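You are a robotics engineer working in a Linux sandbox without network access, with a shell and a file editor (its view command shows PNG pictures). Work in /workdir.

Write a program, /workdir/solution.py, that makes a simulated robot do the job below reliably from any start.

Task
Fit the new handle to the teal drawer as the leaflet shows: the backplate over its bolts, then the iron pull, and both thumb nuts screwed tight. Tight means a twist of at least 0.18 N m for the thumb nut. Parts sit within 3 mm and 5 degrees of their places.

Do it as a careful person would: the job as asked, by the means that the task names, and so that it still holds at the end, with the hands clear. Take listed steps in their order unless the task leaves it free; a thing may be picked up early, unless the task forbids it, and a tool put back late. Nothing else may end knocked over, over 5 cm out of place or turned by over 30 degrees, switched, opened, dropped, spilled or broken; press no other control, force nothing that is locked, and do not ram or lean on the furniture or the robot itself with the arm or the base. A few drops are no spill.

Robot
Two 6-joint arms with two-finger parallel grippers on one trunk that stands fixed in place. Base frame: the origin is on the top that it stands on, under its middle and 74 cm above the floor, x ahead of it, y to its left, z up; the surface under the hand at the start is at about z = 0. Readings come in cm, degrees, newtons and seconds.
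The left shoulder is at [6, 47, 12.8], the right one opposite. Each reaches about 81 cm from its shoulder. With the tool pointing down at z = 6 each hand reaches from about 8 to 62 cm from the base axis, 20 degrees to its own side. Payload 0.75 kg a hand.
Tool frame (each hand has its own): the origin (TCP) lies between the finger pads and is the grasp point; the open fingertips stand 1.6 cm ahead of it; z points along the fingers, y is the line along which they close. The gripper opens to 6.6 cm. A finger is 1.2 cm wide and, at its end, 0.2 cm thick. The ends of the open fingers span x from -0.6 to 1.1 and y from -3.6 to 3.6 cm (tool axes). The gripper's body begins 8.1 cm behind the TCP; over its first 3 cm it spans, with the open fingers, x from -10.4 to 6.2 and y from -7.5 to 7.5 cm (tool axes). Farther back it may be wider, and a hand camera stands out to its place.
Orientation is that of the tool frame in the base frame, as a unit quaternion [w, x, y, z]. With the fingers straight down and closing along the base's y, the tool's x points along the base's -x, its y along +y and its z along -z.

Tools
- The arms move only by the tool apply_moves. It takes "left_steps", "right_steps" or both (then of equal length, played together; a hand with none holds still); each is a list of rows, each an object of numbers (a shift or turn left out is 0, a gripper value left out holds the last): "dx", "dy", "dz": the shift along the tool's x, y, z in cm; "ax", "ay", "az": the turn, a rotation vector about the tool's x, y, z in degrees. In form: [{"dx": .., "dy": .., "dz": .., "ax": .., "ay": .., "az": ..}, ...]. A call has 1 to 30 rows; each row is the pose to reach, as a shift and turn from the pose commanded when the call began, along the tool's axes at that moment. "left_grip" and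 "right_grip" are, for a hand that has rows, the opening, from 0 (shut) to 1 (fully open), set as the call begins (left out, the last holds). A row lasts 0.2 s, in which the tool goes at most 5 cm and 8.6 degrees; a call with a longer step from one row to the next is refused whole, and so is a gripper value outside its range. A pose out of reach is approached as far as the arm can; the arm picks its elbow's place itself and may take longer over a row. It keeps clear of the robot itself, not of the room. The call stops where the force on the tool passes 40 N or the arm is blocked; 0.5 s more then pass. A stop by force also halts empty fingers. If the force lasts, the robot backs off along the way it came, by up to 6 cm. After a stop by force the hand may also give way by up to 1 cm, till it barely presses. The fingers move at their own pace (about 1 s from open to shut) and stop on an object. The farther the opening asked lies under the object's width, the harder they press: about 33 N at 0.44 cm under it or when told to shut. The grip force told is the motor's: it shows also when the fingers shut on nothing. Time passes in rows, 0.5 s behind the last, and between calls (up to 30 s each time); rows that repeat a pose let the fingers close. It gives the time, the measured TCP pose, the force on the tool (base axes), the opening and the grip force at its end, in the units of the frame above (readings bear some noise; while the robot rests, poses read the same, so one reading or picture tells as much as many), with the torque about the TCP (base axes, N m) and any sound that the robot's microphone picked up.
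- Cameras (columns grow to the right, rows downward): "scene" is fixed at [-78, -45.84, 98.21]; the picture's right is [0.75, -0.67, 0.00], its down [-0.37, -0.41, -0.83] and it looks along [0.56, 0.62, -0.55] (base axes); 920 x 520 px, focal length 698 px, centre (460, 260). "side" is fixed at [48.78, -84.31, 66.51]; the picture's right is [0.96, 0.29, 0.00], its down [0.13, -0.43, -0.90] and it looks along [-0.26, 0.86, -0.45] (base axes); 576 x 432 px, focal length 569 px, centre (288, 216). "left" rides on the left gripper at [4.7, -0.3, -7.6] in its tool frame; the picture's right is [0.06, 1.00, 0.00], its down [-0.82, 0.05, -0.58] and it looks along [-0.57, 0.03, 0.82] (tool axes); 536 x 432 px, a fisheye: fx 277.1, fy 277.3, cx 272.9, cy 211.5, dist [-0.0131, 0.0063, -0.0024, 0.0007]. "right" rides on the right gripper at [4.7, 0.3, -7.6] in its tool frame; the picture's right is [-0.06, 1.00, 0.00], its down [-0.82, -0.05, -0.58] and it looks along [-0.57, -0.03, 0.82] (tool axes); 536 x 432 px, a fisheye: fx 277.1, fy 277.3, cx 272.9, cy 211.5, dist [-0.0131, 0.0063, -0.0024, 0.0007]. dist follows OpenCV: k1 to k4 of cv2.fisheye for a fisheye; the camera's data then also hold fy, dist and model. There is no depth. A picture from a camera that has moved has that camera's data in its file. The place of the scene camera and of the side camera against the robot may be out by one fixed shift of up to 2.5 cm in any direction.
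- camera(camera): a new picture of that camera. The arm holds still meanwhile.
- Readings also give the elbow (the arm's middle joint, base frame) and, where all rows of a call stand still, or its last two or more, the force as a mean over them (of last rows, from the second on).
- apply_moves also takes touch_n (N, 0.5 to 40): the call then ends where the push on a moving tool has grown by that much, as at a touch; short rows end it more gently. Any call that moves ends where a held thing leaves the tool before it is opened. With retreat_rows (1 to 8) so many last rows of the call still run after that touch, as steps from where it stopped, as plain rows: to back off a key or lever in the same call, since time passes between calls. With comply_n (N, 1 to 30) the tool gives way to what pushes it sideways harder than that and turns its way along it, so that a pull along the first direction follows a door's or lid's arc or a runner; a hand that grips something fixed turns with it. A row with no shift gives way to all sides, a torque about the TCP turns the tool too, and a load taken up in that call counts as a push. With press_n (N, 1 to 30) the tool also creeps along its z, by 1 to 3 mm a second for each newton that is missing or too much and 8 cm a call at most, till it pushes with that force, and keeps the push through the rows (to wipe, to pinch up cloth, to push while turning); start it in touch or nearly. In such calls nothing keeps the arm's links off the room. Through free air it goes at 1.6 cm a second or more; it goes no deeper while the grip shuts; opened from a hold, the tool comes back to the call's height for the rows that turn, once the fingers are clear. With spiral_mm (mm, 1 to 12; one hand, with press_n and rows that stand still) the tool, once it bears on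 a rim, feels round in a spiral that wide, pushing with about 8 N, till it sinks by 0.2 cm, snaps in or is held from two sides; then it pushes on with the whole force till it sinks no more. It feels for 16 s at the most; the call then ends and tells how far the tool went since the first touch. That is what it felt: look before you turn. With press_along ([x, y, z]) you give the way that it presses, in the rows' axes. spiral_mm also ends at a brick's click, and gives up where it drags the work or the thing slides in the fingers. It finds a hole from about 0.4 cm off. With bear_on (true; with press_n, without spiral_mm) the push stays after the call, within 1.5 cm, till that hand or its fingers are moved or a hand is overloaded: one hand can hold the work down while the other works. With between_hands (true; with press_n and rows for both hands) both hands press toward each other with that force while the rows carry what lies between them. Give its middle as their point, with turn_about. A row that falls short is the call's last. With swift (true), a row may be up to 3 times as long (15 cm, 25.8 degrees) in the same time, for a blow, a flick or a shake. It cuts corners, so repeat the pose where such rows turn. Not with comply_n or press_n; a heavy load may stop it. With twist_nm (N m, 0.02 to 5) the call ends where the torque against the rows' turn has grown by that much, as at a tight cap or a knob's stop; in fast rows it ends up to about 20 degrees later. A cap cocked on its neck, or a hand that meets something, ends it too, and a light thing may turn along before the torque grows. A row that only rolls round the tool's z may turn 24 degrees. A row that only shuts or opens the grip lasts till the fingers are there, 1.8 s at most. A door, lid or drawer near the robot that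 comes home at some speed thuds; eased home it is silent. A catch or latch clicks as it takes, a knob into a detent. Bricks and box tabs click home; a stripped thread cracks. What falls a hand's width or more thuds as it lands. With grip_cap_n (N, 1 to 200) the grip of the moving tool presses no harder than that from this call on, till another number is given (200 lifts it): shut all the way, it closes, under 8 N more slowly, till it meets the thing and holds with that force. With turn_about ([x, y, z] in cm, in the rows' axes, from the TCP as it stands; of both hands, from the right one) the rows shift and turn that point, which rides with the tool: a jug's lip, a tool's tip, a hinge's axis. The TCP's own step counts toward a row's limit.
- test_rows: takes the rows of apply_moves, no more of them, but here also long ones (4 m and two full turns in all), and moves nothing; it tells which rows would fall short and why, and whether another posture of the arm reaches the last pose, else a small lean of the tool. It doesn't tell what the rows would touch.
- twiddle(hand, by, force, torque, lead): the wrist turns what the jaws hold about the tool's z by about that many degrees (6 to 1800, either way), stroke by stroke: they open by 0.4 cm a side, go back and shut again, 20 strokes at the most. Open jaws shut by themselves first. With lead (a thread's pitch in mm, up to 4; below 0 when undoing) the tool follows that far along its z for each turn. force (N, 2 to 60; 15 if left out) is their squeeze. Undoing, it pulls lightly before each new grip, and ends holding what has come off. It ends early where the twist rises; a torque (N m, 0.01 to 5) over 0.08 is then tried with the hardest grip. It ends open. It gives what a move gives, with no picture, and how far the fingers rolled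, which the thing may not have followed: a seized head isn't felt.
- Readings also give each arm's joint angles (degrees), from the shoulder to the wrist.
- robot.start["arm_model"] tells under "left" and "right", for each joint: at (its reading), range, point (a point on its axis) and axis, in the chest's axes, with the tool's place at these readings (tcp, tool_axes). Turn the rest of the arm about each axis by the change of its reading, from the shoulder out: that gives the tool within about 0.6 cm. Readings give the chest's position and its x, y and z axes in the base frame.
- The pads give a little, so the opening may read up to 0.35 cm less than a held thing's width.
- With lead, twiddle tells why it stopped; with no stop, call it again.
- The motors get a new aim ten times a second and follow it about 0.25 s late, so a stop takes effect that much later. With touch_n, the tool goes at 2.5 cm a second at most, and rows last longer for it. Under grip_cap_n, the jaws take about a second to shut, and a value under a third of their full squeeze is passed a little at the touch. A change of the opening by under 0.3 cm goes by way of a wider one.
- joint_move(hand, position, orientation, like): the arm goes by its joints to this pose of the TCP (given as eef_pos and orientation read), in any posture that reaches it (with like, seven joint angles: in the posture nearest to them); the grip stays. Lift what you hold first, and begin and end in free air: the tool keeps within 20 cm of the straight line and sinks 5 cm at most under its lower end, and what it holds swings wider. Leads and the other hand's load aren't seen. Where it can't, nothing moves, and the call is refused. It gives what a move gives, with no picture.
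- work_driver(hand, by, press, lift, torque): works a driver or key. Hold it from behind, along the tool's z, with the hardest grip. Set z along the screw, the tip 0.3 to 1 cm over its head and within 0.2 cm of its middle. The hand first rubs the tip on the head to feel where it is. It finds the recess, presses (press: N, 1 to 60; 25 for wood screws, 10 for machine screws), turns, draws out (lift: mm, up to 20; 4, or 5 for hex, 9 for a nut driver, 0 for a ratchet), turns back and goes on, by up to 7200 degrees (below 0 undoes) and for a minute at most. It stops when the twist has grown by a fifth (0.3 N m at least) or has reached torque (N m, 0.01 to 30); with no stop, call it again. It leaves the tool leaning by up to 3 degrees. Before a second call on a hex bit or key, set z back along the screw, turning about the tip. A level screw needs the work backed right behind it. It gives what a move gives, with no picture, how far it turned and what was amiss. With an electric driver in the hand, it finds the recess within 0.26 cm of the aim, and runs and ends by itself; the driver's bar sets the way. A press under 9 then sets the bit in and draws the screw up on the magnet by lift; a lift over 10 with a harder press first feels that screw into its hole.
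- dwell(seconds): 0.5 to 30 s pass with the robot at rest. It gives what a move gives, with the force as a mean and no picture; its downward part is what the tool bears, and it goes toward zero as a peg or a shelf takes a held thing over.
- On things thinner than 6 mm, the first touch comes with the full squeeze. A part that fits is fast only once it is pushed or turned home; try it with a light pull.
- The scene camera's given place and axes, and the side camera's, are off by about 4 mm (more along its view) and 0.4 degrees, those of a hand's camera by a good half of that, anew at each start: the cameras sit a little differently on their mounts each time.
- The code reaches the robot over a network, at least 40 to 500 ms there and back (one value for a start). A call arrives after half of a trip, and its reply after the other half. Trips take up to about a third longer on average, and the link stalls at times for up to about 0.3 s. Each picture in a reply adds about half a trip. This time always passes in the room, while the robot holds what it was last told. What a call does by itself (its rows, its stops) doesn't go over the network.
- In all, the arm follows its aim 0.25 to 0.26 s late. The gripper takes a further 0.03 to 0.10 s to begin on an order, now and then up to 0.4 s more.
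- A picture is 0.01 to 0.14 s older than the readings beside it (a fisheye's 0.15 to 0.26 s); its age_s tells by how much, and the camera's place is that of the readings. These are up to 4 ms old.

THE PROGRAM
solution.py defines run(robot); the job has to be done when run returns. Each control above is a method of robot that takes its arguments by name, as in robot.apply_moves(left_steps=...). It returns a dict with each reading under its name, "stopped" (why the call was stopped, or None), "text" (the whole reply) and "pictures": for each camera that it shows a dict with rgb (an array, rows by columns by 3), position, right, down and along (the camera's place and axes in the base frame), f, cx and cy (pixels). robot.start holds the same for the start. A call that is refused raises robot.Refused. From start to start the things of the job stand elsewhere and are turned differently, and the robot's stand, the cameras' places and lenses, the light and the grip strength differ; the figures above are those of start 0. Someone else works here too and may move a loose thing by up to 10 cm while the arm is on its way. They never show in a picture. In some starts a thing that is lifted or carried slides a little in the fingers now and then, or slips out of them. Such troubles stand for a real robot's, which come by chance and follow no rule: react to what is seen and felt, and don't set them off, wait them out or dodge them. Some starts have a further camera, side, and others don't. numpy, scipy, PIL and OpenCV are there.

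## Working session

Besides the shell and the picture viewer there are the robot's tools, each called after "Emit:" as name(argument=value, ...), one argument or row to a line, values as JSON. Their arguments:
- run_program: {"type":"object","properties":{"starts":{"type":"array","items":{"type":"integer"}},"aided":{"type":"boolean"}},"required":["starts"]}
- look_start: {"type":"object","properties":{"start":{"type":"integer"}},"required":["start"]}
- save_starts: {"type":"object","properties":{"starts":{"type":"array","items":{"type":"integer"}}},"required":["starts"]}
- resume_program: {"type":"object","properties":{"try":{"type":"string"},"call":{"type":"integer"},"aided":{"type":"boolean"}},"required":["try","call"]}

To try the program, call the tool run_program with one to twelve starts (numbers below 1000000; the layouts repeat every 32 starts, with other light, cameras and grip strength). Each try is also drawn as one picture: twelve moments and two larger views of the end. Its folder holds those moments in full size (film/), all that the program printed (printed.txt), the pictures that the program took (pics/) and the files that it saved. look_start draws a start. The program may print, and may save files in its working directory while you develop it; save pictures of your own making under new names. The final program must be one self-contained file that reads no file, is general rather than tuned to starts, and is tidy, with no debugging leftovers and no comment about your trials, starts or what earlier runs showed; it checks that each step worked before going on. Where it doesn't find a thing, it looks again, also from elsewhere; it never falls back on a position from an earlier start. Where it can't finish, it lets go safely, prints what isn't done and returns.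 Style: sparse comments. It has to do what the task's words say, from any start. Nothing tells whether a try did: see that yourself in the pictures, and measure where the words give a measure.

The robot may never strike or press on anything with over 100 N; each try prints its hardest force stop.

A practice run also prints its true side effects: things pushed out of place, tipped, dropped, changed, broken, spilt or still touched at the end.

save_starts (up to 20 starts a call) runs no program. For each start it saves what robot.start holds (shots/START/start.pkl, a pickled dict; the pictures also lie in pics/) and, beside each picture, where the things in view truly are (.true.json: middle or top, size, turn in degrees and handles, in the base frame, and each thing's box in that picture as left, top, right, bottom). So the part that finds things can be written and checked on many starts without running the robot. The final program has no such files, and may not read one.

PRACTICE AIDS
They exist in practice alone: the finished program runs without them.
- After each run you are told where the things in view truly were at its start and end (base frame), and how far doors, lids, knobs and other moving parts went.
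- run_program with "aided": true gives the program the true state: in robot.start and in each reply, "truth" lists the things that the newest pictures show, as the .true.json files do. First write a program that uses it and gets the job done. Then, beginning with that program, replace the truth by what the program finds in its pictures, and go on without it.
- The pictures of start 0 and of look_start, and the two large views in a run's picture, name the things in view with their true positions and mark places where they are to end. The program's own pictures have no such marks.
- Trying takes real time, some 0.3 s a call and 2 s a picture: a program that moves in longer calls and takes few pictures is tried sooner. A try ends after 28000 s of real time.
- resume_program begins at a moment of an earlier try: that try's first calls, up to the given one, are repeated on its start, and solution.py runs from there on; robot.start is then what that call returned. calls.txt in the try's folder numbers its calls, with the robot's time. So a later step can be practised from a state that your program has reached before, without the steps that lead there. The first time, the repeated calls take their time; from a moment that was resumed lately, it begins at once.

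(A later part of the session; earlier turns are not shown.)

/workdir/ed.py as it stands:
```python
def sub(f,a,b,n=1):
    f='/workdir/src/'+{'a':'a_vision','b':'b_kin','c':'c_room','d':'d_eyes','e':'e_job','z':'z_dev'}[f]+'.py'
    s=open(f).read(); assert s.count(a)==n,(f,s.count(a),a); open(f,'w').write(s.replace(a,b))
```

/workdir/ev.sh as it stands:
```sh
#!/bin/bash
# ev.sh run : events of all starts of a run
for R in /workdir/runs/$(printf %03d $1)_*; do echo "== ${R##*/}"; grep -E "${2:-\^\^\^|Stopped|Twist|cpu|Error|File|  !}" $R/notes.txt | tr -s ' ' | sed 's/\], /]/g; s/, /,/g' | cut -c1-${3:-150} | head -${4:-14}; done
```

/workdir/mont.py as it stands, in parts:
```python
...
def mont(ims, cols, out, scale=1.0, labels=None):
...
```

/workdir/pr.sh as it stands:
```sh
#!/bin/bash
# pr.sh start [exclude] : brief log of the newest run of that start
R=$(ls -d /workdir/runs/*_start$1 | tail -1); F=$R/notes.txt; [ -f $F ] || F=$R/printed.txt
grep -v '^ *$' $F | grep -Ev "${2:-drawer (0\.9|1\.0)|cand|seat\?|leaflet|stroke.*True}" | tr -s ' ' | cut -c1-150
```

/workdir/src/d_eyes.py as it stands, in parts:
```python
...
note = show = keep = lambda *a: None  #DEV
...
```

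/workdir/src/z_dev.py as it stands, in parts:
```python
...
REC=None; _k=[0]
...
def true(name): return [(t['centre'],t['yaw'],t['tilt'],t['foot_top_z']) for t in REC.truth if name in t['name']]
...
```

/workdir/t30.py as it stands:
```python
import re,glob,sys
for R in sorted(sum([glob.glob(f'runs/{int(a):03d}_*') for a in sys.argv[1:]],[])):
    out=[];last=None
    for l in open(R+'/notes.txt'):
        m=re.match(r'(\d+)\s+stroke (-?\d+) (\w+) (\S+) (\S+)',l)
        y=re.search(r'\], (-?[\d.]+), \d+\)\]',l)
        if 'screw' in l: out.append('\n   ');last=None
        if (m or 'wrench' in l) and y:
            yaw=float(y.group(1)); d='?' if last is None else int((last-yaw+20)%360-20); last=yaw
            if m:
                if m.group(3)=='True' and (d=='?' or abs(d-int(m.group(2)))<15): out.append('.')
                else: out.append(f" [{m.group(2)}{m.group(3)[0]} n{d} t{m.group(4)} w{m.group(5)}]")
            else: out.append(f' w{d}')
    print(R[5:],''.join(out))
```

Emit:
run_program(
  starts=[15,16,18,19,21,22,24,25,26,27,28,30],
  aided=true,
)

```text
start 15: the program ran to its end; ended at 574 s after 211 calls; force stops 0; side effects: none; picture: runs/028_start15/film.png
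truly, at the start (base frame, cm): painted drawer middle [24.6, 5.4, 8.5], turned -174.0 degrees; enamel backplate middle [34.0, 34.0, 1.6], turned 7.0 degrees; iron pull middle [40.9, 52.9, 2.0], turned 32.0 degrees; thumb nut middle [24.9, -7.3, 0.8], turned -9.0 degrees; thumb nut middle [38.1, 22.5, 0.8], turned -81.0 degrees; wooden rest middle [34.0, 34.0, 0.7], turned -83.0 degrees; padded ottoman lid middle [34.5, -55.0, 2.5], turned -90.0 degrees; covered button middle [31.7, -27.3, 2.1], turned 90.0 degrees; covered button middle [26.1, -27.3, 2.1], turned 90.0 degrees; covered button middle [37.3, -27.3, 2.1], turned 90.0 degrees; leaflet middle [59.7, 20.8, 13.3], turned -83.0 degrees; button block middle [34.5, -24.5, 1.1], turned -90.0 degrees; covered button middle [31.7, -21.7, 2.1], turned 90.0 degrees; covered button middle [26.1, -21.7, 2.1], turned 90.0 degrees; covered button middle [37.3, -21.7, 2.1], turned 90.0 degrees; leaflet middle [61.9, -55.0, 13.3], turned -90.0 degrees
truly, at the end (base frame, cm): painted drawer middle [24.5, 5.4, 8.5], turned -174.0 degrees; enamel backplate middle [24.5, 5.3, 15.2], turned 5.0 degrees; iron pull middle [24.5, 5.3, 17.4], turned 6.0 degrees; thumb nut middle [24.5, -7.3, 1.1], turned -7.0 degrees; thumb nut middle [16.5, 4.6, 16.7], turned -123.0 degrees; covered button middle [26.1, -21.7, 2.1], turned 90.0 degrees; covered button middle [31.7, -21.7, 2.1], turned 90.0 degrees; covered button middle [37.3, -21.7, 2.1], turned 90.0 degrees; button block middle [34.5, -24.5, 1.1], turned -90.0 degrees; covered button middle [26.1, -27.3, 2.1], turned 90.0 degrees; covered button middle [31.7, -27.3, 2.1], turned 90.0 degrees; covered button middle [42.9, -21.7, 2.1], turned 90.0 degrees; covered button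 middle [37.3, -27.3, 2.1], turned 90.0 degrees; padded ottoman lid middle [34.5, -55.0, 2.5], turned -90.0 degrees; wooden rest middle [34.0, 34.0, 0.7], turned -83.0 degrees; leaflet middle [61.9, -55.0, 13.3], turned -90.0 degrees

start 16: the program ran to its end; ended at 746 s after 356 calls; force stops 0; side effects: none; picture: runs/028_start16/film.png
truly, at the start (base frame, cm): painted drawer middle [22.6, -0.3, 8.5], turned -87.0 degrees; enamel backplate middle [35.4, 22.7, 1.6], turned 3.0 degrees; iron pull middle [39.7, 41.5, 2.0], turned 117.0 degrees; thumb nut middle [36.5, -26.4, 0.8], turned 85.0 degrees; thumb nut middle [30.5, -20.5, 0.8], turned 26.0 degrees; wooden rest middle [35.4, 22.7, 0.7], turned -87.0 degrees; covered button middle [26.1, -36.7, 2.1], turned 90.0 degrees; covered button middle [31.7, -36.7, 2.1], turned 90.0 degrees; covered button middle [37.3, -36.7, 2.1], turned 90.0 degrees; leaflet middle [60.1, 1.9, 13.3], turned -94.0 degrees; covered button middle [42.9, -36.7, 2.1], turned 90.0 degrees; button block middle [34.5, -39.5, 1.1], turned -90.0 degrees; covered button middle [26.1, -42.3, 2.1], turned 90.0 degrees; covered button middle [31.7, -42.3, 2.1], turned 90.0 degrees; covered button middle [37.3, -42.3, 2.1], turned 90.0 degrees
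truly, at the end (base frame, cm): painted drawer middle [22.7, -0.1, 8.5], turned -88.0 degrees; enamel backplate middle [22.7, -0.2, 15.2], turned -88.0 degrees; iron pull middle [22.7, -0.2, 17.4], turned 92.0 degrees; thumb nut middle [23.0, -8.1, 16.7], turned 73.0 degrees; thumb nut middle [22.4, 7.9, 16.7], turned 8.0 degrees; covered button middle [26.1, -42.3, 2.1], turned 90.0 degrees; covered button middle [31.7, -42.3, 2.1], turned 90.0 degrees; covered button middle [26.1, -36.7, 2.1], turned 90.0 degrees; covered button middle [31.7, -36.7, 2.1], turned 90.0 degrees; covered button middle [37.3, -42.3, 2.1], turned 90.0 degrees; covered button middle [37.3, -36.7, 2.1], turned 90.0 degrees; button block middle [34.5, -39.5, 1.1], turned -90.0 degrees; covered button middle [42.9, -36.7, 2.1], turned 90.0 degrees; wooden rest middle [35.3, 22.7, 0.7], turned -87.0 degrees; padded ottoman lid middle [34.5, -70.0, 2.5], turned -90.0 degrees

start 18: the program ran to its end; ended at 1132 s after 474 calls; force stops 0; side effects: none; picture: runs/028_start18/film.png
truly, at the start (base frame, cm): painted drawer middle [24.1, 2.4, 8.5], turned 172.0 degrees; enamel backplate middle [23.8, 20.9, 1.6], turned 15.0 degrees; iron pull middle [24.8, 46.5, 2.0], turned 75.0 degrees; thumb nut middle [32.1, -15.8, 0.8], turned -49.0 degrees; thumb nut middle [21.0, -22.4, 0.8], turned -15.0 degrees; wooden rest middle [23.8, 20.9, 0.7], turned -75.0 degrees; leaflet middle [55.9, 8.9, 13.3], turned -86.0 degrees; covered button middle [26.7, -31.7, 2.1], turned 90.0 degrees; covered button middle [32.3, -31.7, 2.1], turned 90.0 degrees; covered button middle [21.1, -31.7, 2.1], turned 90.0 degrees; covered button middle [37.9, -31.7, 2.1], turned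 90.0 degrees; button block middle [29.5, -34.5, 1.1], turned -90.0 degrees; covered button middle [26.7, -37.3, 2.1], turned 90.0 degrees; covered button middle [32.3, -37.3, 2.1], turned 90.0 degrees; covered button middle [21.1, -37.3, 2.1], turned 90.0 degrees
truly, at the end (base frame, cm): painted drawer middle [23.8, 2.4, 8.5], turned 172.0 degrees; enamel backplate middle [23.9, 2.4, 15.2], turned -8.0 degrees; iron pull middle [23.9, 2.4, 17.4], turned 172.0 degrees; thumb nut middle [15.9, 3.5, 16.7], turned 70.0 degrees; thumb nut middle [25.8, 38.5, 1.3], turned -109.0 degrees; covered button middle [26.7, -37.3, 2.1], turned 90.0 degrees; covered button middle [32.3, -37.3, 2.1], turned 90.0 degrees; covered button middle [21.1, -37.3, 2.1], turned 90.0 degrees; covered button middle [26.7, -31.7, 2.1], turned 90.0 degrees; covered button middle [32.3, -31.7, 2.1], turned 90.0 degrees; covered button middle [21.1, -31.7, 2.1], turned 90.0 degrees; button block middle [29.5, -34.5, 1.1], turned -90.0 degrees; covered button middle [37.9, -31.7, 2.1], turned 90.0 degrees; padded ottoman lid middle [29.5, -65.0, 2.5], turned -90.0 degrees; wooden rest middle [23.8, 21.0, 0.7], turned -75.0 degrees; leaflet middle [56.9, -65.0, 13.3], turned -90.0 degrees

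start 19: the program did not end by itself; ended at 419 s after 203 calls; force stops 0; side effects: dp nut0 is still touched; picture: runs/028_start19/film.png
truly, at the start (base frame, cm): painted drawer middle [30.9, 11.5, 8.5], turned -165.0 degrees; enamel backplate middle [36.9, 28.0, 1.6], turned -3.0 degrees; iron pull middle [22.1, 46.1, 2.0], turned 100.0 degrees; thumb nut middle [17.6, -21.4, 0.8], turned -23.0 degrees; thumb nut middle [29.7, -15.7, 0.8], turned -49.0 degrees; wooden rest middle [36.9, 28.0, 0.7], turned -93.0 degrees; covered button middle [31.7, -37.3, 2.1], turned 90.0 degrees; covered button middle [26.1, -37.3, 2.1], turned 90.0 degrees; covered button middle [37.3, -37.3, 2.1], turned 90.0 degrees; covered button middle [31.7, -31.7, 2.1], turned 90.0 degrees; covered button middle [26.1, -31.7, 2.1], turned 90.0 degrees; button block middle [34.5, -34.5, 1.1], turned -90.0 degrees; covered button middle [37.3, -31.7, 2.1], turned 90.0 degrees; padded ottoman lid middle [34.5, -65.0, 2.5], turned -90.0 degrees; covered button middle [42.9, -31.7, 2.1], turned 90.0 degrees; leaflet middle [61.9, -65.0, 13.3], turned -90.0 degrees
truly, at the end (base frame, cm): painted drawer middle [30.9, 11.5, 8.5], turned -165.0 degrees; enamel backplate middle [30.9, 11.5, 15.2], turned 15.0 degrees; iron pull middle [31.0, 11.5, 17.4], turned -165.0 degrees; thumb nut middle [23.1, 9.3, 17.7], turned 95.0 degrees; thumb nut middle [29.7, -15.7, 0.8], turned -49.0 degrees; wooden rest middle [36.9, 28.0, 0.7], turned -93.0 degrees; covered button middle [26.1, -37.3, 2.1], turned 90.0 degrees; covered button middle [31.7, -37.3, 2.1], turned 90.0 degrees; covered button middle [37.3, -37.3, 2.1], turned 90.0 degrees; covered button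 middle [26.1, -31.7, 2.1], turned 90.0 degrees; covered button middle [31.7, -31.7, 2.1], turned 90.0 degrees; button block middle [34.5, -34.5, 1.1], turned -90.0 degrees; covered button middle [37.3, -31.7, 2.1], turned 90.0 degrees; covered button middle [42.9, -31.7, 2.1], turned 90.0 degrees; padded ottoman lid middle [34.5, -65.0, 2.5], turned -90.0 degrees; leaflet middle [61.5, -4.4, 13.3], turned -89.0 degrees

start 21: the simulator could not run this start; take another

start 22: the program ran to its end; ended at 711 s after 301 calls; force stops 0; side effects: none; picture: runs/028_start22/film.png
truly, at the start (base frame, cm): painted drawer middle [33.1, 16.6, 8.5], turned -76.0 degrees; enamel backplate middle [42.9, 43.1, 1.6], turned -2.0 degrees; iron pull middle [15.6, 31.6, 2.0], turned -70.0 degrees; thumb nut middle [10.0, 4.3, 0.8], turned -49.0 degrees; thumb nut middle [16.6, 10.1, 0.8], turned -172.0 degrees; wooden rest middle [42.9, 43.1, 0.7], turned -92.0 degrees; padded ottoman lid middle [34.5, -50.0, 2.5], turned -90.0 degrees; covered button middle [31.7, -22.3, 2.1], turned 90.0 degrees; covered button middle [26.1, -22.3, 2.1], turned 90.0 degrees; covered button middle [37.3, -22.3, 2.1], turned 90.0 degrees; leaflet middle [61.9, -50.0, 13.3], turned -90.0 degrees; button block middle [34.5, -19.5, 1.1], turned -90.0 degrees; covered button middle [31.7, -16.7, 2.1], turned 90.0 degrees; leaflet middle [60.8, 13.7, 13.3], turned -91.0 degrees; covered button middle [26.1, -16.7, 2.1], turned 90.0 degrees; covered button middle [37.3, -16.7, 2.1], turned 90.0 degrees
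truly, at the end (base frame, cm): painted drawer middle [32.5, 16.5, 8.5], turned -77.0 degrees; enamel backplate middle [32.6, 16.6, 15.2], turned -77.0 degrees; iron pull middle [32.5, 16.5, 17.4], turned 103.0 degrees; thumb nut middle [34.3, 8.7, 16.7], turned -138.0 degrees; thumb nut middle [30.7, 24.3, 16.7], turned -180.0 degrees; padded ottoman lid middle [34.5, -50.0, 2.5], turned -90.0 degrees; wooden rest middle [42.9, 43.1, 0.7], turned -92.0 degrees; covered button middle [31.7, -22.3, 2.1], turned 90.0 degrees; covered button middle [26.1, -22.3, 2.1], turned 90.0 degrees; covered button middle [37.3, -22.3, 2.1], turned 90.0 degrees; leaflet middle [61.9, -50.0, 13.3], turned -90.0 degrees; button block middle [34.5, -19.5, 1.1], turned -90.0 degrees; covered button middle [31.7, -16.7, 2.1], turned 90.0 degrees; covered button middle [26.1, -16.7, 2.1], turned 90.0 degrees; covered button middle [37.3, -16.7, 2.1], turned 90.0 degrees; covered button middle [42.9, -16.7, 2.1], turned 90.0 degrees

start 24: the program ran to its end; ended at 1088 s after 443 calls; force stops 0; side effects: none; picture: runs/028_start24/film.png
truly, at the start (base frame, cm): painted drawer middle [35.7, 0.5, 8.5], turned -120.0 degrees; enamel backplate middle [31.0, 26.1, 1.6], turned 3.0 degrees; iron pull middle [22.4, 35.0, 2.0], turned -15.0 degrees; thumb nut middle [30.0, -20.1, 0.8], turned -68.0 degrees; thumb nut middle [14.1, -13.8, 0.8], turned 72.0 degrees; wooden rest middle [31.0, 26.1, 0.7], turned -87.0 degrees; leaflet middle [61.2, -5.6, 13.3], turned -89.0 degrees; covered button middle [26.1, -36.7, 2.1], turned 90.0 degrees; covered button middle [31.7, -36.7, 2.1], turned 90.0 degrees; covered button middle [37.3, -36.7, 2.1], turned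 90.0 degrees; covered button middle [42.9, -36.7, 2.1], turned 90.0 degrees
truly, at the end (base frame, cm): painted drawer middle [35.6, 0.8, 8.5], turned -120.0 degrees; enamel backplate middle [35.7, 0.8, 15.2], turned -121.0 degrees; iron pull middle [35.6, 0.7, 17.4], turned -120.0 degrees; thumb nut middle [39.7, 7.7, 16.7], turned -19.0 degrees; thumb nut middle [31.6, -6.1, 16.7], turned 22.0 degrees; covered button middle [26.1, -42.3, 2.1], turned 90.0 degrees; covered button middle [31.7, -42.3, 2.1], turned 90.0 degrees; covered button middle [26.1, -36.7, 2.1], turned 90.0 degrees; covered button middle [31.7, -36.7, 2.1], turned 90.0 degrees; covered button middle [37.3, -42.3, 2.1], turned 90.0 degrees; covered button middle [37.3, -36.7, 2.1], turned 90.0 degrees; button block middle [34.5, -39.5, 1.1], turned -90.0 degrees; covered button middle [42.9, -36.7, 2.1], turned 90.0 degrees; wooden rest middle [31.0, 26.1, 0.7], turned -87.0 degrees; padded ottoman lid middle [34.5, -70.0, 2.5], turned -90.0 degrees

start 25: the program did not end by itself; ended at 582 s after 242 calls; force stops 0; side effects: dp nut0 is still touched; picture: runs/028_start25/film.png
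truly, at the start (base frame, cm): painted drawer middle [24.5, 3.3, 8.5], turned -88.0 degrees; enamel backplate middle [19.7, 30.1, 1.6], turned -4.0 degrees; iron pull middle [22.9, 38.6, 2.0], turned -179.0 degrees; thumb nut middle [37.7, -20.2, 0.8], turned -27.0 degrees; thumb nut middle [33.9, 20.3, 0.8], turned 94.0 degrees; covered button middle [32.3, -37.3, 2.1], turned 90.0 degrees; covered button middle [26.7, -37.3, 2.1], turned 90.0 degrees; covered button middle [21.1, -37.3, 2.1], turned 90.0 degrees; wooden rest middle [19.7, 30.1, 0.7], turned -94.0 degrees; covered button middle [32.3, -31.7, 2.1], turned 90.0 degrees; covered button middle [26.7, -31.7, 2.1], turned 90.0 degrees; button block middle [29.5, -34.5, 1.1], turned -90.0 degrees; covered button middle [37.9, -31.7, 2.1], turned 90.0 degrees; covered button middle [21.1, -31.7, 2.1], turned 90.0 degrees; padded ottoman lid middle [29.5, -65.0, 2.5], turned -90.0 degrees; leaflet middle [56.9, -65.0, 13.3], turned -90.0 degrees
truly, at the end (base frame, cm): painted drawer middle [24.6, 3.5, 8.5], turned -87.0 degrees; enamel backplate middle [24.6, 3.4, 15.2], turned -87.0 degrees; iron pull middle [24.6, 3.5, 17.4], turned 93.0 degrees; thumb nut middle [24.9, -4.5, 17.2], turned 91.0 degrees; thumb nut middle [24.2, 11.5, 16.7], turned -81.0 degrees; leaflet middle [54.6, -2.7, 13.3], turned -89.0 degrees; covered button middle [26.7, -31.7, 2.1], turned 90.0 degrees; covered button middle [21.1, -31.7, 2.1], turned 90.0 degrees; covered button middle [32.3, -31.7, 2.1], turned 90.0 degrees; covered button middle [37.9, -31.7, 2.1], turned 90.0 degrees; button block middle [29.5, -34.5, 1.1], turned -90.0 degrees; covered button middle [26.7, -37.3, 2.1], turned 90.0 degrees; wooden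 rest middle [19.7, 30.1, 0.7], turned -94.0 degrees; covered button middle [32.3, -37.3, 2.1], turned 90.0 degrees

start 26: the program ran to its end; ended at 853 s after 401 calls; force stops 0; side effects: none; picture: runs/028_start26/film.png
truly, at the start (base frame, cm): painted drawer middle [23.5, 9.3, 8.5], turned 1.0 degrees; enamel backplate middle [19.7, 23.2, 1.6], turned 21.0 degrees; iron pull middle [39.2, 38.9, 2.0], turned -49.0 degrees; thumb nut middle [21.1, -9.7, 0.8], turned 102.0 degrees; thumb nut middle [35.8, -1.4, 0.8], turned -22.0 degrees; covered button middle [31.7, -42.3, 2.1], turned 90.0 degrees; covered button middle [26.1, -42.3, 2.1], turned 90.0 degrees; covered button middle [37.3, -42.3, 2.1], turned 90.0 degrees; wooden rest middle [19.7, 23.2, 0.7], turned -69.0 degrees; covered button middle [31.7, -36.7, 2.1], turned 90.0 degrees; covered button middle [26.1, -36.7, 2.1], turned 90.0 degrees; covered button middle [37.3, -36.7, 2.1], turned 90.0 degrees; button block middle [34.5, -39.5, 1.1], turned -90.0 degrees; covered button middle [42.9, -36.7, 2.1], turned 90.0 degrees; padded ottoman lid middle [34.5, -70.0, 2.5], turned -90.0 degrees; leaflet middle [60.1, 10.0, 13.3], turned -89.0 degrees
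truly, at the end (base frame, cm): painted drawer middle [23.4, 9.3, 8.5], turned 2.0 degrees; enamel backplate middle [23.5, 9.3, 15.2], turned 2.0 degrees; iron pull middle [23.5, 9.3, 17.4], turned 2.0 degrees; thumb nut middle [31.4, 9.6, 16.7], turned -124.0 degrees; thumb nut middle [15.4, 9.0, 16.7], turned -171.0 degrees; covered button middle [26.1, -42.3, 2.1], turned 90.0 degrees; covered button middle [31.7, -42.3, 2.1], turned 90.0 degrees; covered button middle [26.1, -36.7, 2.1], turned 90.0 degrees; covered button middle [31.7, -36.7, 2.1], turned 90.0 degrees; covered button middle [37.3, -42.3, 2.1], turned 90.0 degrees; covered button middle [37.3, -36.7, 2.1], turned 90.0 degrees; button block middle [34.5, -39.5, 1.1], turned -90.0 degrees; covered button middle [42.9, -36.7, 2.1], turned 90.0 degrees; wooden rest middle [19.7, 23.3, 0.7], turned -69.0 degrees; padded ottoman lid middle [34.5, -70.0, 2.5], turned -90.0 degrees

start 27: the program ran to its end; ended at 772 s after 316 calls; force stops 0; side effects: none; picture: runs/028_start27/film.png
truly, at the start (base frame, cm): painted drawer middle [26.7, 11.7, 8.5], turned 4.0 degrees; enamel backplate middle [33.6, 48.9, 1.6], turned 23.0 degrees; iron pull middle [24.6, 23.4, 2.0], turned -175.0 degrees; thumb nut middle [42.6, 29.3, 0.8], turned -78.0 degrees; thumb nut middle [39.5, -4.8, 0.8], turned 51.0 degrees; padded ottoman lid middle [34.5, -50.0, 2.5], turned -90.0 degrees; wooden rest middle [33.6, 48.9, 0.7], turned -67.0 degrees; covered button middle [31.7, -22.3, 2.1], turned 90.0 degrees; covered button middle [26.1, -22.3, 2.1], turned 90.0 degrees; covered button middle [37.3, -22.3, 2.1], turned 90.0 degrees; leaflet middle [61.9, -50.0, 13.3], turned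 -90.0 degrees; leaflet middle [60.0, 14.2, 13.3], turned -90.0 degrees; button block middle [34.5, -19.5, 1.1], turned -90.0 degrees; covered button middle [31.7, -16.7, 2.1], turned 90.0 degrees; covered button middle [26.1, -16.7, 2.1], turned 90.0 degrees; covered button middle [37.3, -16.7, 2.1], turned 90.0 degrees
truly, at the end (base frame, cm): painted drawer middle [27.0, 12.2, 8.5], turned 4.0 degrees; enamel backplate middle [27.0, 12.1, 15.2], turned 4.0 degrees; iron pull middle [27.0, 12.1, 17.4], turned -176.0 degrees; thumb nut middle [34.9, 12.8, 16.7], turned -119.0 degrees; thumb nut middle [19.0, 11.6, 16.7], turned 115.0 degrees; padded ottoman lid middle [34.5, -50.0, 2.5], turned -90.0 degrees; wooden rest middle [33.6, 48.9, 0.7], turned -67.0 degrees; covered button middle [31.7, -22.3, 2.1], turned 90.0 degrees; covered button middle [26.1, -22.3, 2.1], turned 90.0 degrees; covered button middle [37.3, -22.3, 2.1], turned 90.0 degrees; leaflet middle [61.9, -50.0, 13.3], turned -90.0 degrees; button block middle [34.5, -19.5, 1.1], turned -90.0 degrees; covered button middle [31.7, -16.7, 2.1], turned 90.0 degrees; covered button middle [26.1, -16.7, 2.1], turned 90.0 degrees; covered button middle [37.3, -16.7, 2.1], turned 90.0 degrees; covered button middle [42.9, -16.7, 2.1], turned 90.0 degrees

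start 28: the program ran to its end; ended at 791 s after 338 calls; force stops 0; side effects: none; picture: runs/028_start28/film.png
truly, at the start (base frame, cm): painted drawer middle [28.7, 7.8, 8.5], turned 30.0 degrees; enamel backplate middle [25.1, 32.4, 1.6], turned 5.0 degrees; iron pull middle [26.4, 49.0, 2.0], turned -34.0 degrees; thumb nut middle [34.4, -9.8, 0.8], turned -144.0 degrees; thumb nut middle [33.8, -16.5, 0.8], turned -146.0 degrees; wooden rest middle [25.1, 32.4, 0.7], turned -85.0 degrees; covered button middle [31.7, -37.3, 2.1], turned 90.0 degrees; covered button middle [26.1, -37.3, 2.1], turned 90.0 degrees; covered button middle [37.3, -37.3, 2.1], turned 90.0 degrees; covered button middle [31.7, -31.7, 2.1], turned 90.0 degrees; covered button middle [26.1, -31.7, 2.1], turned 90.0 degrees; button block middle [34.5, -34.5, 1.1], turned -90.0 degrees; covered button middle [37.3, -31.7, 2.1], turned 90.0 degrees; padded ottoman lid middle [34.5, -65.0, 2.5], turned -90.0 degrees; covered button middle [42.9, -31.7, 2.1], turned 90.0 degrees; leaflet middle [59.3, 8.7, 13.3], turned -90.0 degrees
truly, at the end (base frame, cm): painted drawer middle [29.0, 7.8, 8.5], turned 30.0 degrees; enamel backplate middle [29.0, 7.8, 15.2], turned 30.0 degrees; iron pull middle [29.1, 7.8, 17.4], turned 30.0 degrees; thumb nut middle [22.1, 3.9, 16.7], turned 49.0 degrees; thumb nut middle [36.0, 11.8, 16.7], turned -44.0 degrees; covered button middle [26.1, -37.3, 2.1], turned 90.0 degrees; covered button middle [31.7, -37.3, 2.1], turned 90.0 degrees; covered button middle [26.1, -31.7, 2.1], turned 90.0 degrees; covered button middle [37.3, -37.3, 2.1], turned 90.0 degrees; covered button middle [31.7, -31.7, 2.1], turned 90.0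 degrees; button block middle [34.5, -34.5, 1.1], turned -90.0 degrees; covered button middle [37.3, -31.7, 2.1], turned 90.0 degrees; wooden rest middle [25.1, 32.4, 0.7], turned -85.0 degrees; covered button middle [42.9, -31.7, 2.1], turned 90.0 degrees; padded ottoman lid middle [34.5, -65.0, 2.5], turned -90.0 degrees

start 30: the program ran to its end; ended at 829 s after 331 calls; force stops 0; side effects: none; picture: runs/028_start30/film.png
truly, at the start (base frame, cm): painted drawer middle [27.1, 19.4, 8.5], turned -23.0 degrees; enamel backplate middle [32.2, 38.5, 1.6], turned 16.0 degrees; iron pull middle [41.0, 52.5, 2.0], turned 38.0 degrees; thumb nut middle [36.1, -7.6, 0.8], turned 14.0 degrees; thumb nut middle [25.3, 2.3, 0.8], turned -112.0 degrees; wooden rest middle [32.2, 38.5, 0.7], turned -74.0 degrees; padded ottoman lid middle [34.5, -55.0, 2.5], turned -90.0 degrees; covered button middle [31.7, -27.3, 2.1], turned 90.0 degrees; covered button middle [26.1, -27.3, 2.1], turned 90.0 degrees; covered button middle [37.3, -27.3, 2.1], turned 90.0 degrees; button block middle [34.5, -24.5, 1.1], turned -90.0 degrees; covered button middle [31.7, -21.7, 2.1], turned 90.0 degrees; covered button middle [26.1, -21.7, 2.1], turned 90.0 degrees; covered button middle [37.3, -21.7, 2.1], turned 90.0 degrees; leaflet middle [61.9, -55.0, 13.3], turned -90.0 degrees; covered button middle [42.9, -21.7, 2.1], turned 90.0 degrees
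truly, at the end (base frame, cm): painted drawer middle [26.9, 19.5, 8.5], turned -23.0 degrees; enamel backplate middle [26.9, 19.5, 15.2], turned -23.0 degrees; iron pull middle [26.9, 19.4, 17.4], turned -23.0 degrees; thumb nut middle [19.5, 22.6, 16.7], turned 164.0 degrees; thumb nut middle [34.3, 16.4, 16.7], turned -122.0 degrees; padded ottoman lid middle [34.5, -55.0, 2.5], turned -90.0 degrees; wooden rest middle [32.2, 38.5, 0.7], turned -74.0 degrees; covered button middle [31.7, -27.3, 2.1], turned 90.0 degrees; covered button middle [26.1, -27.3, 2.1], turned 90.0 degrees; covered button middle [37.3, -27.3, 2.1], turned 90.0 degrees; button block middle [34.5, -24.5, 1.1], turned -90.0 degrees; covered button middle [31.7, -21.7, 2.1], turned 90.0 degrees; covered button middle [26.1, -21.7, 2.1], turned 90.0 degrees; covered button middle [37.3, -21.7, 2.1], turned 90.0 degrees; leaflet middle [61.9, -55.0, 13.3], turned -90.0 degrees; covered button middle [42.9, -21.7, 2.1], turned 90.0 degrees
```

```bash
cd /workdir; ./ev.sh 28 '\^\^\^|Stopped|Twist|cpu|Error|File' 100 9; python3 t30.py 28 | cut -c1-140 | grep -v '^ *$'; ls runs/028_start19 runs/028_start21 | grep -v jpg; tail -n 3 runs/028_start19/printed.txt runs/028_start25/printed.txt runs/028_start19/calls.txt runs/028_start25/calls.txt; df -h /workdir /tmp | tail -2; free -m
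```

```text
== 028_start15
73 ^^^ the thumb nut has moved [([24.5,5.3,15.2]6.0,0),([24.6,5.3,17.4]6.0,0),([24.9,-7.3,0.8]-9.0,0
Twist on the thumb nut: 0.33 N m.
211 ^^^ there is no clear way for the arm [([24.5,5.3,15.2]5.0,0),([24.5,5.3,17.4]6.0,0),([24.4,-7.3
211 ^^^ there is no clear way for the arm [([24.5,5.3,15.2]5.0,0),([24.5,5.3,17.4]6.0,0),([24.4,-7.3
211 ^^^ there is no clear way for the arm [([24.5,5.3,15.2]5.0,0),([24.5,5.3,17.4]6.0,0),([24.4,-7.3
211 ^^^ there is no clear way for the arm [([24.5,5.3,15.2]5.0,0),([24.5,5.3,17.4]6.0,0),([24.4,-7.3
211 ^^^ there is no clear way for the arm [([24.5,5.3,15.2]5.0,0),([24.5,5.3,17.4]6.0,0),([24.4,-7.3
211 ^^^ there is no clear way for the arm [([24.5,5.3,15.2]5.0,0),([24.5,5.3,17.4]6.0,0),([24.4,-7.3
211 ^^^ there is no clear way for the arm [([24.5,5.3,15.2]5.0,0),([24.5,5.3,17.4]6.0,0),([24.4,-7.3
== 028_start16
30 ^^^ the backplate is not in the fingers [([35.3,23.1,1.6]4.0,0),([39.7,41.5,2.0]117.0,0),([36.5,-
Twist on the thumb nut: 0.32 N m.
Twist on the thumb nut: 0.31 N m.
cpu 332
== 028_start18
99 ^^^ the thumb nut has turned in the fingers [([24.1,2.4,15.2]-8.0,0),([24.2,2.4,17.4]172.0,0),([1
Twist on the thumb nut: 0.30 N m.
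249 ^^^ the thumb nut is not on its bolt [([23.9,2.4,15.2]-8.0,0),([23.9,2.4,17.4]172.0,0),([15.9,3.
270 ^^^ the thumb nut cannot be made out in the fingers [([23.9,2.4,15.2]-8.0,0),([23.9,2.4,17.4]172
279 ^^^ the thumb nut has moved [([23.9,2.4,15.2]-8.0,0),([23.9,2.4,17.4]172.0,0),([15.9,3.5,16.7]70
295 ^^^ the thumb nut cannot be made out in the fingers [([23.9,2.4,15.2]-8.0,0),([23.9,2.4,17.4]172
316 ^^^ the thumb nut cannot be made out in the fingers [([23.9,2.4,15.2]-8.0,0),([23.9,2.4,17.4]172
337 ^^^ the thumb nut cannot be made out in the fingers [([23.9,2.4,15.2]-8.0,0),([23.9,2.4,17.4]172
359 ^^^ the thumb nut cannot be made out in the fingers [([23.9,2.4,15.2]-8.0,0),([23.9,2.4,17.4]172
== 028_start19
46 ^^^ the pull has moved [([30.9,11.5,15.2]15.0,0),([21.6,40.2,2.0]98.0,0),([17.6,-21.4,0.8]-23.0,0
100 ^^^ the thumb nut is not in the fingers [([30.9,11.5,15.2]15.0,0),([31.0,11.5,17.4]-165.0,0),([1
101 ^^^ stopped in row 1 (right hand): the held thing left the tool; [([30.9,11.5,15.2]15.0,0),([31.
117 ^^^ the thumb nut is not in the fingers [([30.9,11.5,15.2]15.0,0),([31.0,11.5,17.4]-165.0,0),([1
== 028_start21
121 ^^^ the thumb nut is not on its bolt [([28.7,7.2,15.2]29.0,0),([28.7,7.1,17.4]-151.0,0),([50.8,-
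Twist on the thumb nut: 0.35 N m.
289 ^^^ the thumb nut has moved [([28.7,7.1,15.2]29.0,0),([28.6,7.1,17.4]-151.0,0),([16.8,0.7,16.1]1
302 ^^^ the thumb nut is not in the fingers [([28.7,7.1,15.2]29.0,0),([28.6,7.1,17.4]-151.0,0),([15.
303 ^^^ stopped in row 1 (left hand): the held thing left the tool; [([28.7,7.1,15.2]29.0,0),([28.6,
== 028_start22
50 ^^^ the pull has moved [([33.2,16.7,15.2]-76.0,0),([20.6,38.0,2.0]-74.0,0),([10.0,4.3,0.8]-49.0,0
Twist on the thumb nut: 0.41 N m.
Twist on the thumb nut: 0.37 N m.
cpu 327
== 028_start24
30 ^^^ the backplate has turned in the fingers [([35.6,0.7,18.3]-120.0,0),([22.4,35.0,2.0]-15.0,0),(
31 ^^^ the backplate is not in the fingers [([17.0,-0.6,0.2]-125.0,180),([22.4,35.0,2.0]-15.0,0),([3
60 ^^^ the drawer or the held part has moved [([33.5,-0.9,19.0]-123.0,180),([22.4,35.0,2.0]-15.0,0),
Twist on the thumb nut: 0.27 N m.
318 ^^^ the thumb nut has turned in the fingers [([35.6,0.7,15.2]-121.0,180),([35.6,0.5,17.4]-121.0,
Twist on the thumb nut: 0.29 N m.
cpu 351
== 028_start25
Twist on the thumb nut: 0.31 N m.
== 028_start26
Twist on the thumb nut: 0.25 N m.
Twist on the thumb nut: 0.29 N m.
cpu 310
== 028_start27
Twist on the thumb nut: 0.31 N m.
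Twist on the thumb nut: 0.27 N m.
cpu 312
== 028_start28
Twist on the thumb nut: 0.35 N m.
Twist on the thumb nut: 0.36 N m.
cpu 316
== 028_start30
Twist on the thumb nut: 0.31 N m.
Twist on the thumb nut: 0.32 N m.
cpu 303
028_start15 
   ........ [103F n104 t-0.16 w2.51] w14 w1 w1
028_start16 
   ........ [114F n104 t-0.11 w2.5] w15 w5 w1 w1
   ........ [96F n95 t-0.09 w2.52] w16 w8 w0
028_start18 
   ........ [92F n91 t-0.1 w2.52] w16 w8 w2 w1
028_start19 
   ........
028_start21 
   ........ [95F n94 t-0.11 w2.54] w14 w7 w2 w1
   ...
028_start22 
   ........ [116F n104 t-0.16 w2.5] w15 w3 w2
   ........ [101F n102 t-0.21 w2.52] w15 w2 w0
028_start24 
   ........ [98F n94 t-0.13 w2.55] w11 w7 w8 w1 w2
   ........ [100F n95 t-0.1 w2.52] w15 w6 w3 w1 w2
028_start25 
   ........ [97F n101 t-0.06 w2.52] w12 w4 w2 w1
   .
028_start26 
   ........ [99F n100 t-0.1 w2.52] w7 w6 w5 w1 w0 w1 w1 w1
   ........ [157F n158 t-0.22 w2.52] w7 w1 w0 w1 w1
028_start27 
   . [260T n235 t0.02 w2.34]...... [122F n118 t-0.11 w2.51] w13 w7 w5 w1
   ........ [102F n101 t-0.13 w2.51] w9 w4 w1 w2
028_start28 
   ......... [87F n83 t-0.13 w2.52] w11 w8 w1 w1
   ........ [111F n110 t-0.05 w2.44] w9 w7 w2
028_start30 
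   ........ [107F n95 t-0.13 w2.52] w10 w6 w2 w2
   ........ [99F n100 t-0.12 w2.52] w11 w6 w1 w1
runs/028_start19:
calls.txt
film
film.png
notes.txt
pics
printed.txt
solution.py

runs/028_start21:
notes.txt
pics
printed.txt
solution.py
==> runs/028_start19/printed.txt <==

==> runs/028_start25/printed.txt <==

==> runs/028_start19/calls.txt <==
201 378.0 s apply_moves
202 392.1 s apply_moves
203 419.2 s apply_moves

==> runs/028_start25/calls.txt <==
240 517.0 s apply_moves
241 550.3 s apply_moves
242 582.1 s apply_moves
/dev/vda        252G  5.0G   77G   7% /
/dev/vda        252G  5.0G   77G   7% /
               total        used        free      shared  buff/cache   available
Mem:            3984         363        3343          13         503        3620
Swap:              0           0           0
```

```bash
cd /workdir && python3 - <<'E'
from ed import sub
sub('z',"KEPT.append(dict(n=REC.n,view=view,","KEPT.append(dict(n=REC.n,T=view.T.copy(),")
sub('z',"v=k.pop('view'); e=k.pop('eyes'); k.update(T=v.T,leaflet","e=k.pop('eyes'); k.update(leaflet")
sub('e',"""note('^^^', reason[:60], [t[:3] for n in ('backplate', 'iron pull', 'thumb') for t in true(n)])""","""note('^^^', reason[:60], [t[:3] for n in ('backplate', 'iron pull', 'thumb') for t in true(n) if not (arguments and isinstance(arguments[0], Part)) or n[-4:] in arguments[0].kind.name])""")
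E
for s in 19 21 18; do grep '\^\^\^' runs/028_start$s/notes.txt | sed -E 's/\[\(\[[^)]*\), \(\[[^)]*\), //' | cut -c1-170 | head -5; echo; done; ./pr.sh 21 | awk '$1>100 && $1<122' | cut -c1-130; grep -h "holes" runs/02[3478]*/notes.txt | tr -s ' ' | sed 's/\[ /[/' | awk 'NF>4 && $5 ~ /\]$/ {gsub(/[\[\]]/,"",$3); gsub(/\]/,"",$5); if ($5<2.0) printf "%.2f/%s ", sqrt($3*$3+$4*$4), $5}'
```

```text
46 ^^^ the pull has moved ([17.6, -21.4, 0.8], -23.0, 0), ([29.7, -15.7, 0.8], -49.0, 0)]
100 ^^^ the thumb nut is not in the fingers ([18.2, -20.9, 0.8], -19.0, 0), ([29.7, -15.7, 0.8], -49.0, 0)]
101 ^^^ stopped in row 1 (right hand): the held thing left the tool; ([18.2, -20.9, 0.8], -19.0, 0), ([29.7, -15.7, 0.8], -49.0, 0)]
117 ^^^ the thumb nut is not in the fingers ([16.7, -15.8, 0.8], 81.0, 180), ([29.7, -15.7, 0.8], -49.0, 0)]

121 ^^^ the thumb nut is not on its bolt ([50.8, -10.2, 1.1], 80.0, 45), ([20.5, -23.7, 0.8], 108.0, 0)]
289 ^^^ the thumb nut has moved ([16.8, 0.7, 16.1], 107.0, 46), ([21.6, 3.3, 16.7], -154.0, 0)]
302 ^^^ the thumb nut is not in the fingers ([15.7, 0.8, 15.8], 102.0, 0), ([21.6, 3.3, 16.7], -154.0, 0)]
303 ^^^ stopped in row 1 (left hand): the held thing left the tool;  ([15.7, 0.8, 15.8], 102.0, 0), ([21.6, 3.3, 16.7], -154.0, 0)]

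99 ^^^ the thumb nut has turned in the fingers ([16.2, 3.7, 19.8], -58.0, 0), ([21.0, -22.4, 0.8], -15.0, 0)]
249 ^^^ the thumb nut is not on its bolt ([15.9, 3.5, 16.7], 70.0, 0), ([34.1, 1.6, 16.7], 82.0, 90)]
270 ^^^ the thumb nut cannot be made out in the fingers ([15.9, 3.5, 16.7], 70.0, 0), ([31.7, 1.3, 20.4], 95.0, 90)]
279 ^^^ the thumb nut has moved ([15.9, 3.5, 16.7], 70.0, 0), ([25.8, 37.7, 1.3], -112.0, 90)]
295 ^^^ the thumb nut cannot be made out in the fingers ([15.9, 3.5, 16.7], 70.0, 0), ([31.8, 1.3, 19.8], 99.0, 91)]

102 grasped 2.46 [ -0.01 -0. -1.66 4.04 -11.42 -39.88]
102 way out [0.46 0.39 2.94]
103 site [ 22.81 3.7 16.5 0. 0. 149.76]
107 held 0.85 -0.21 [ 0.22 -0.07 -1.96 3.33 -13. -39.73]
110 held 0.83 -0.21 [ 0.22 -0.06 -1.95 3.74 -13.06 -39.74]
110 holes [0.02 0.04 2.62] -2.18 [([21.9, 3.3, 18.8], 43.0, 2)]
113 held 0.93 -0.23 [ 0.23 -0.06 -1.97 3.39 -12.99 -39.74]
113 holes [0.08 0.11 1.55] -1.71 [([21.9, 3.4, 17.7], 43.0, 2)]
114 ! apply_moves heard: thud
115 screw left 0 -130 130 20.04
121 on bolt 0.07 -0.03 [-0.07 0.05 0.83 -0.05 -0.07 0. ]
121 ^^^ the thumb nut is not on its bolt [([28.7, 7.2, 15.2], 29.0, 0), ([28.7, 7.1, 17.4], -151.0, 0), ([50.8, -10.2, 1.1], 80.0,
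0.07/1.47 0.04/1.63 0.06/1.71 0.09/1.64 0.08/1.42 0.03/1.57 0.07/1.78 0.01/1.48 0.07/1.36 0.22/1.85 0.02/1.43 0.06/1.49 0.03/1.47 0.15/1.61 0.19/1.72 0.11/1.61 0.08/1.53 0.05/1.39 0.23/1.98 0.04/1.58 0.07/1.56 0.17/1.73 0.10/1.59 0.13/1.58 0.04/1.65 0.07/1.56 0.04/1.42 0.04/1.49 0.05/1.49 0.04/1.56 0.16/1.73 0.19/1.65 0.18/1.64 0.11/1.57 0.14/1.55 0.10/1.49 0.07/1.62 0.06/1.55 0.14/1.61 0.09/1.63 0.04/1.59 0.10/1.56 0.06/1.54 0.15/1.69 0.07/1.61 0.02/1.58 0.09/1.62 0.03/1.56 0.05/1.63 
```

```bash
cd /workdir && ls runs/028_start24/d0[2-5]*.jpg | tr '\n' ' ' | sed 's/runs\/028_start24\///g'; echo; ls runs/028_start18/d2[4-8]*.jpg | tr '\n' ' ' | sed 's/runs\/028_start18\///g'; cat mont.py cm.py
```

```text
d021_014_part.jpg d024_015_part.jpg d030_016_drawer.jpg d035_017_search.jpg d041_018_drawer.jpg d045_019_drawer.jpg d049_020_part.jpg d049_021_search.jpg d052_022_part.jpg d055_023_part.jpg 
d241_062_drawer.jpg d249_063_drawer.jpg d249_064_nut.jpg d254_065_nut.jpg d254_066_search.jpg d258_067_drawer.jpg d258_068_part.jpg d258_069_nut.jpg d258_070_search.jpg d261_071_drawer.jpg d261_072_part.jpg d261_073_nut.jpg d261_074_search.jpg d264_075_drawer.jpg d264_076_part.jpg d264_077_nut.jpg d264_078_search.jpg d270_079_held.jpg d279_080_part.jpg d279_081_nut.jpg d279_082_search.jpg d282_083_part.jpg d282_084_nut.jpg d282_085_search.jpg d285_086_part.jpg d285_087_nut.jpg d285_088_search.jpg d288_089_part.jpg d288_090_nut.jpg d288_091_search.jpg import cv2, numpy as np, sys
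def mont(ims, cols, out, scale=1.0, labels=None):
    ims=[cv2.imread(i) if isinstance(i,str) else i for i in ims]
    ims=[cv2.resize(i,None,fx=scale,fy=scale,interpolation=cv2.INTER_AREA if scale<1 else cv2.INTER_CUBIC) for i in ims]
    h=max(i.shape[0] for i in ims); w=max(i.shape[1] for i in ims)
    rows=(len(ims)+cols-1)//cols
    M=np.zeros((rows*h,cols*w,3),np.uint8)
    for k,i in enumerate(ims):
        if i.ndim==2: i=cv2.cvtColor(i,cv2.COLOR_GRAY2BGR)
        r,c=divmod(k,cols); M[r*h:r*h+i.shape[0],c*w:c*w+i.shape[1]]=i
        if labels: cv2.putText(M,str(labels[k]),(c*w+4,r*h+16),0,0.5,(0,255,255),1,cv2.LINE_AA)
    cv2.imwrite(out,M)
if __name__=='__main__':
    out=sys.argv[1]; cols=int(sys.argv[2]); sc=float(sys.argv[3]); fs=sys.argv[4:]
    mont(fs,cols,out,sc,['/'.join(f.split('/')[-3::2]) for f in fs])
import sys,cv2,glob
from mont import mont
# cm.py cols x0 y0 x1 y1 scale files
cols=int(sys.argv[1]); x0,y0,x1,y1=map(int,sys.argv[2:6]); sc=float(sys.argv[6]); fs=sys.argv[7:]
mont([cv2.imread(f)[y0:y1,x0:x1] for f in fs],cols,'v/a.png',sc,[f.split('/')[1][:3]+' '+f.split('/')[-1] for f in fs])
```

```bash
cd /workdir && cat > raw.py <<'E'
import sys,pickle,cv2
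from mont import mont
# raw.py cols scale x0 y0 x1 y1 run:n,n ...
cols=int(sys.argv[1]); sc=float(sys.argv[2]); x0,y0,x1,y1=map(int,sys.argv[3:7]); ims=[];lab=[]
for a in sys.argv[7:]:
    R,ns=a.split(':'); L=pickle.load(open(f'runs/{R}/log.pkl','rb'))
    for n in map(int,ns.split(',')):
        p=list(L[n][2]['pictures'].values())[0]; ims.append(p['rgb'][y0:y1,x0:x1,::-1].copy()); lab.append(f'{R}:{n}')
mont(ims,cols,'v/a.png',sc,lab)
E
python3 raw.py 3 0.8 0 0 536 432 028_start24:21,49,52 028_start18:258,264,285
```

```text
(no output)
```

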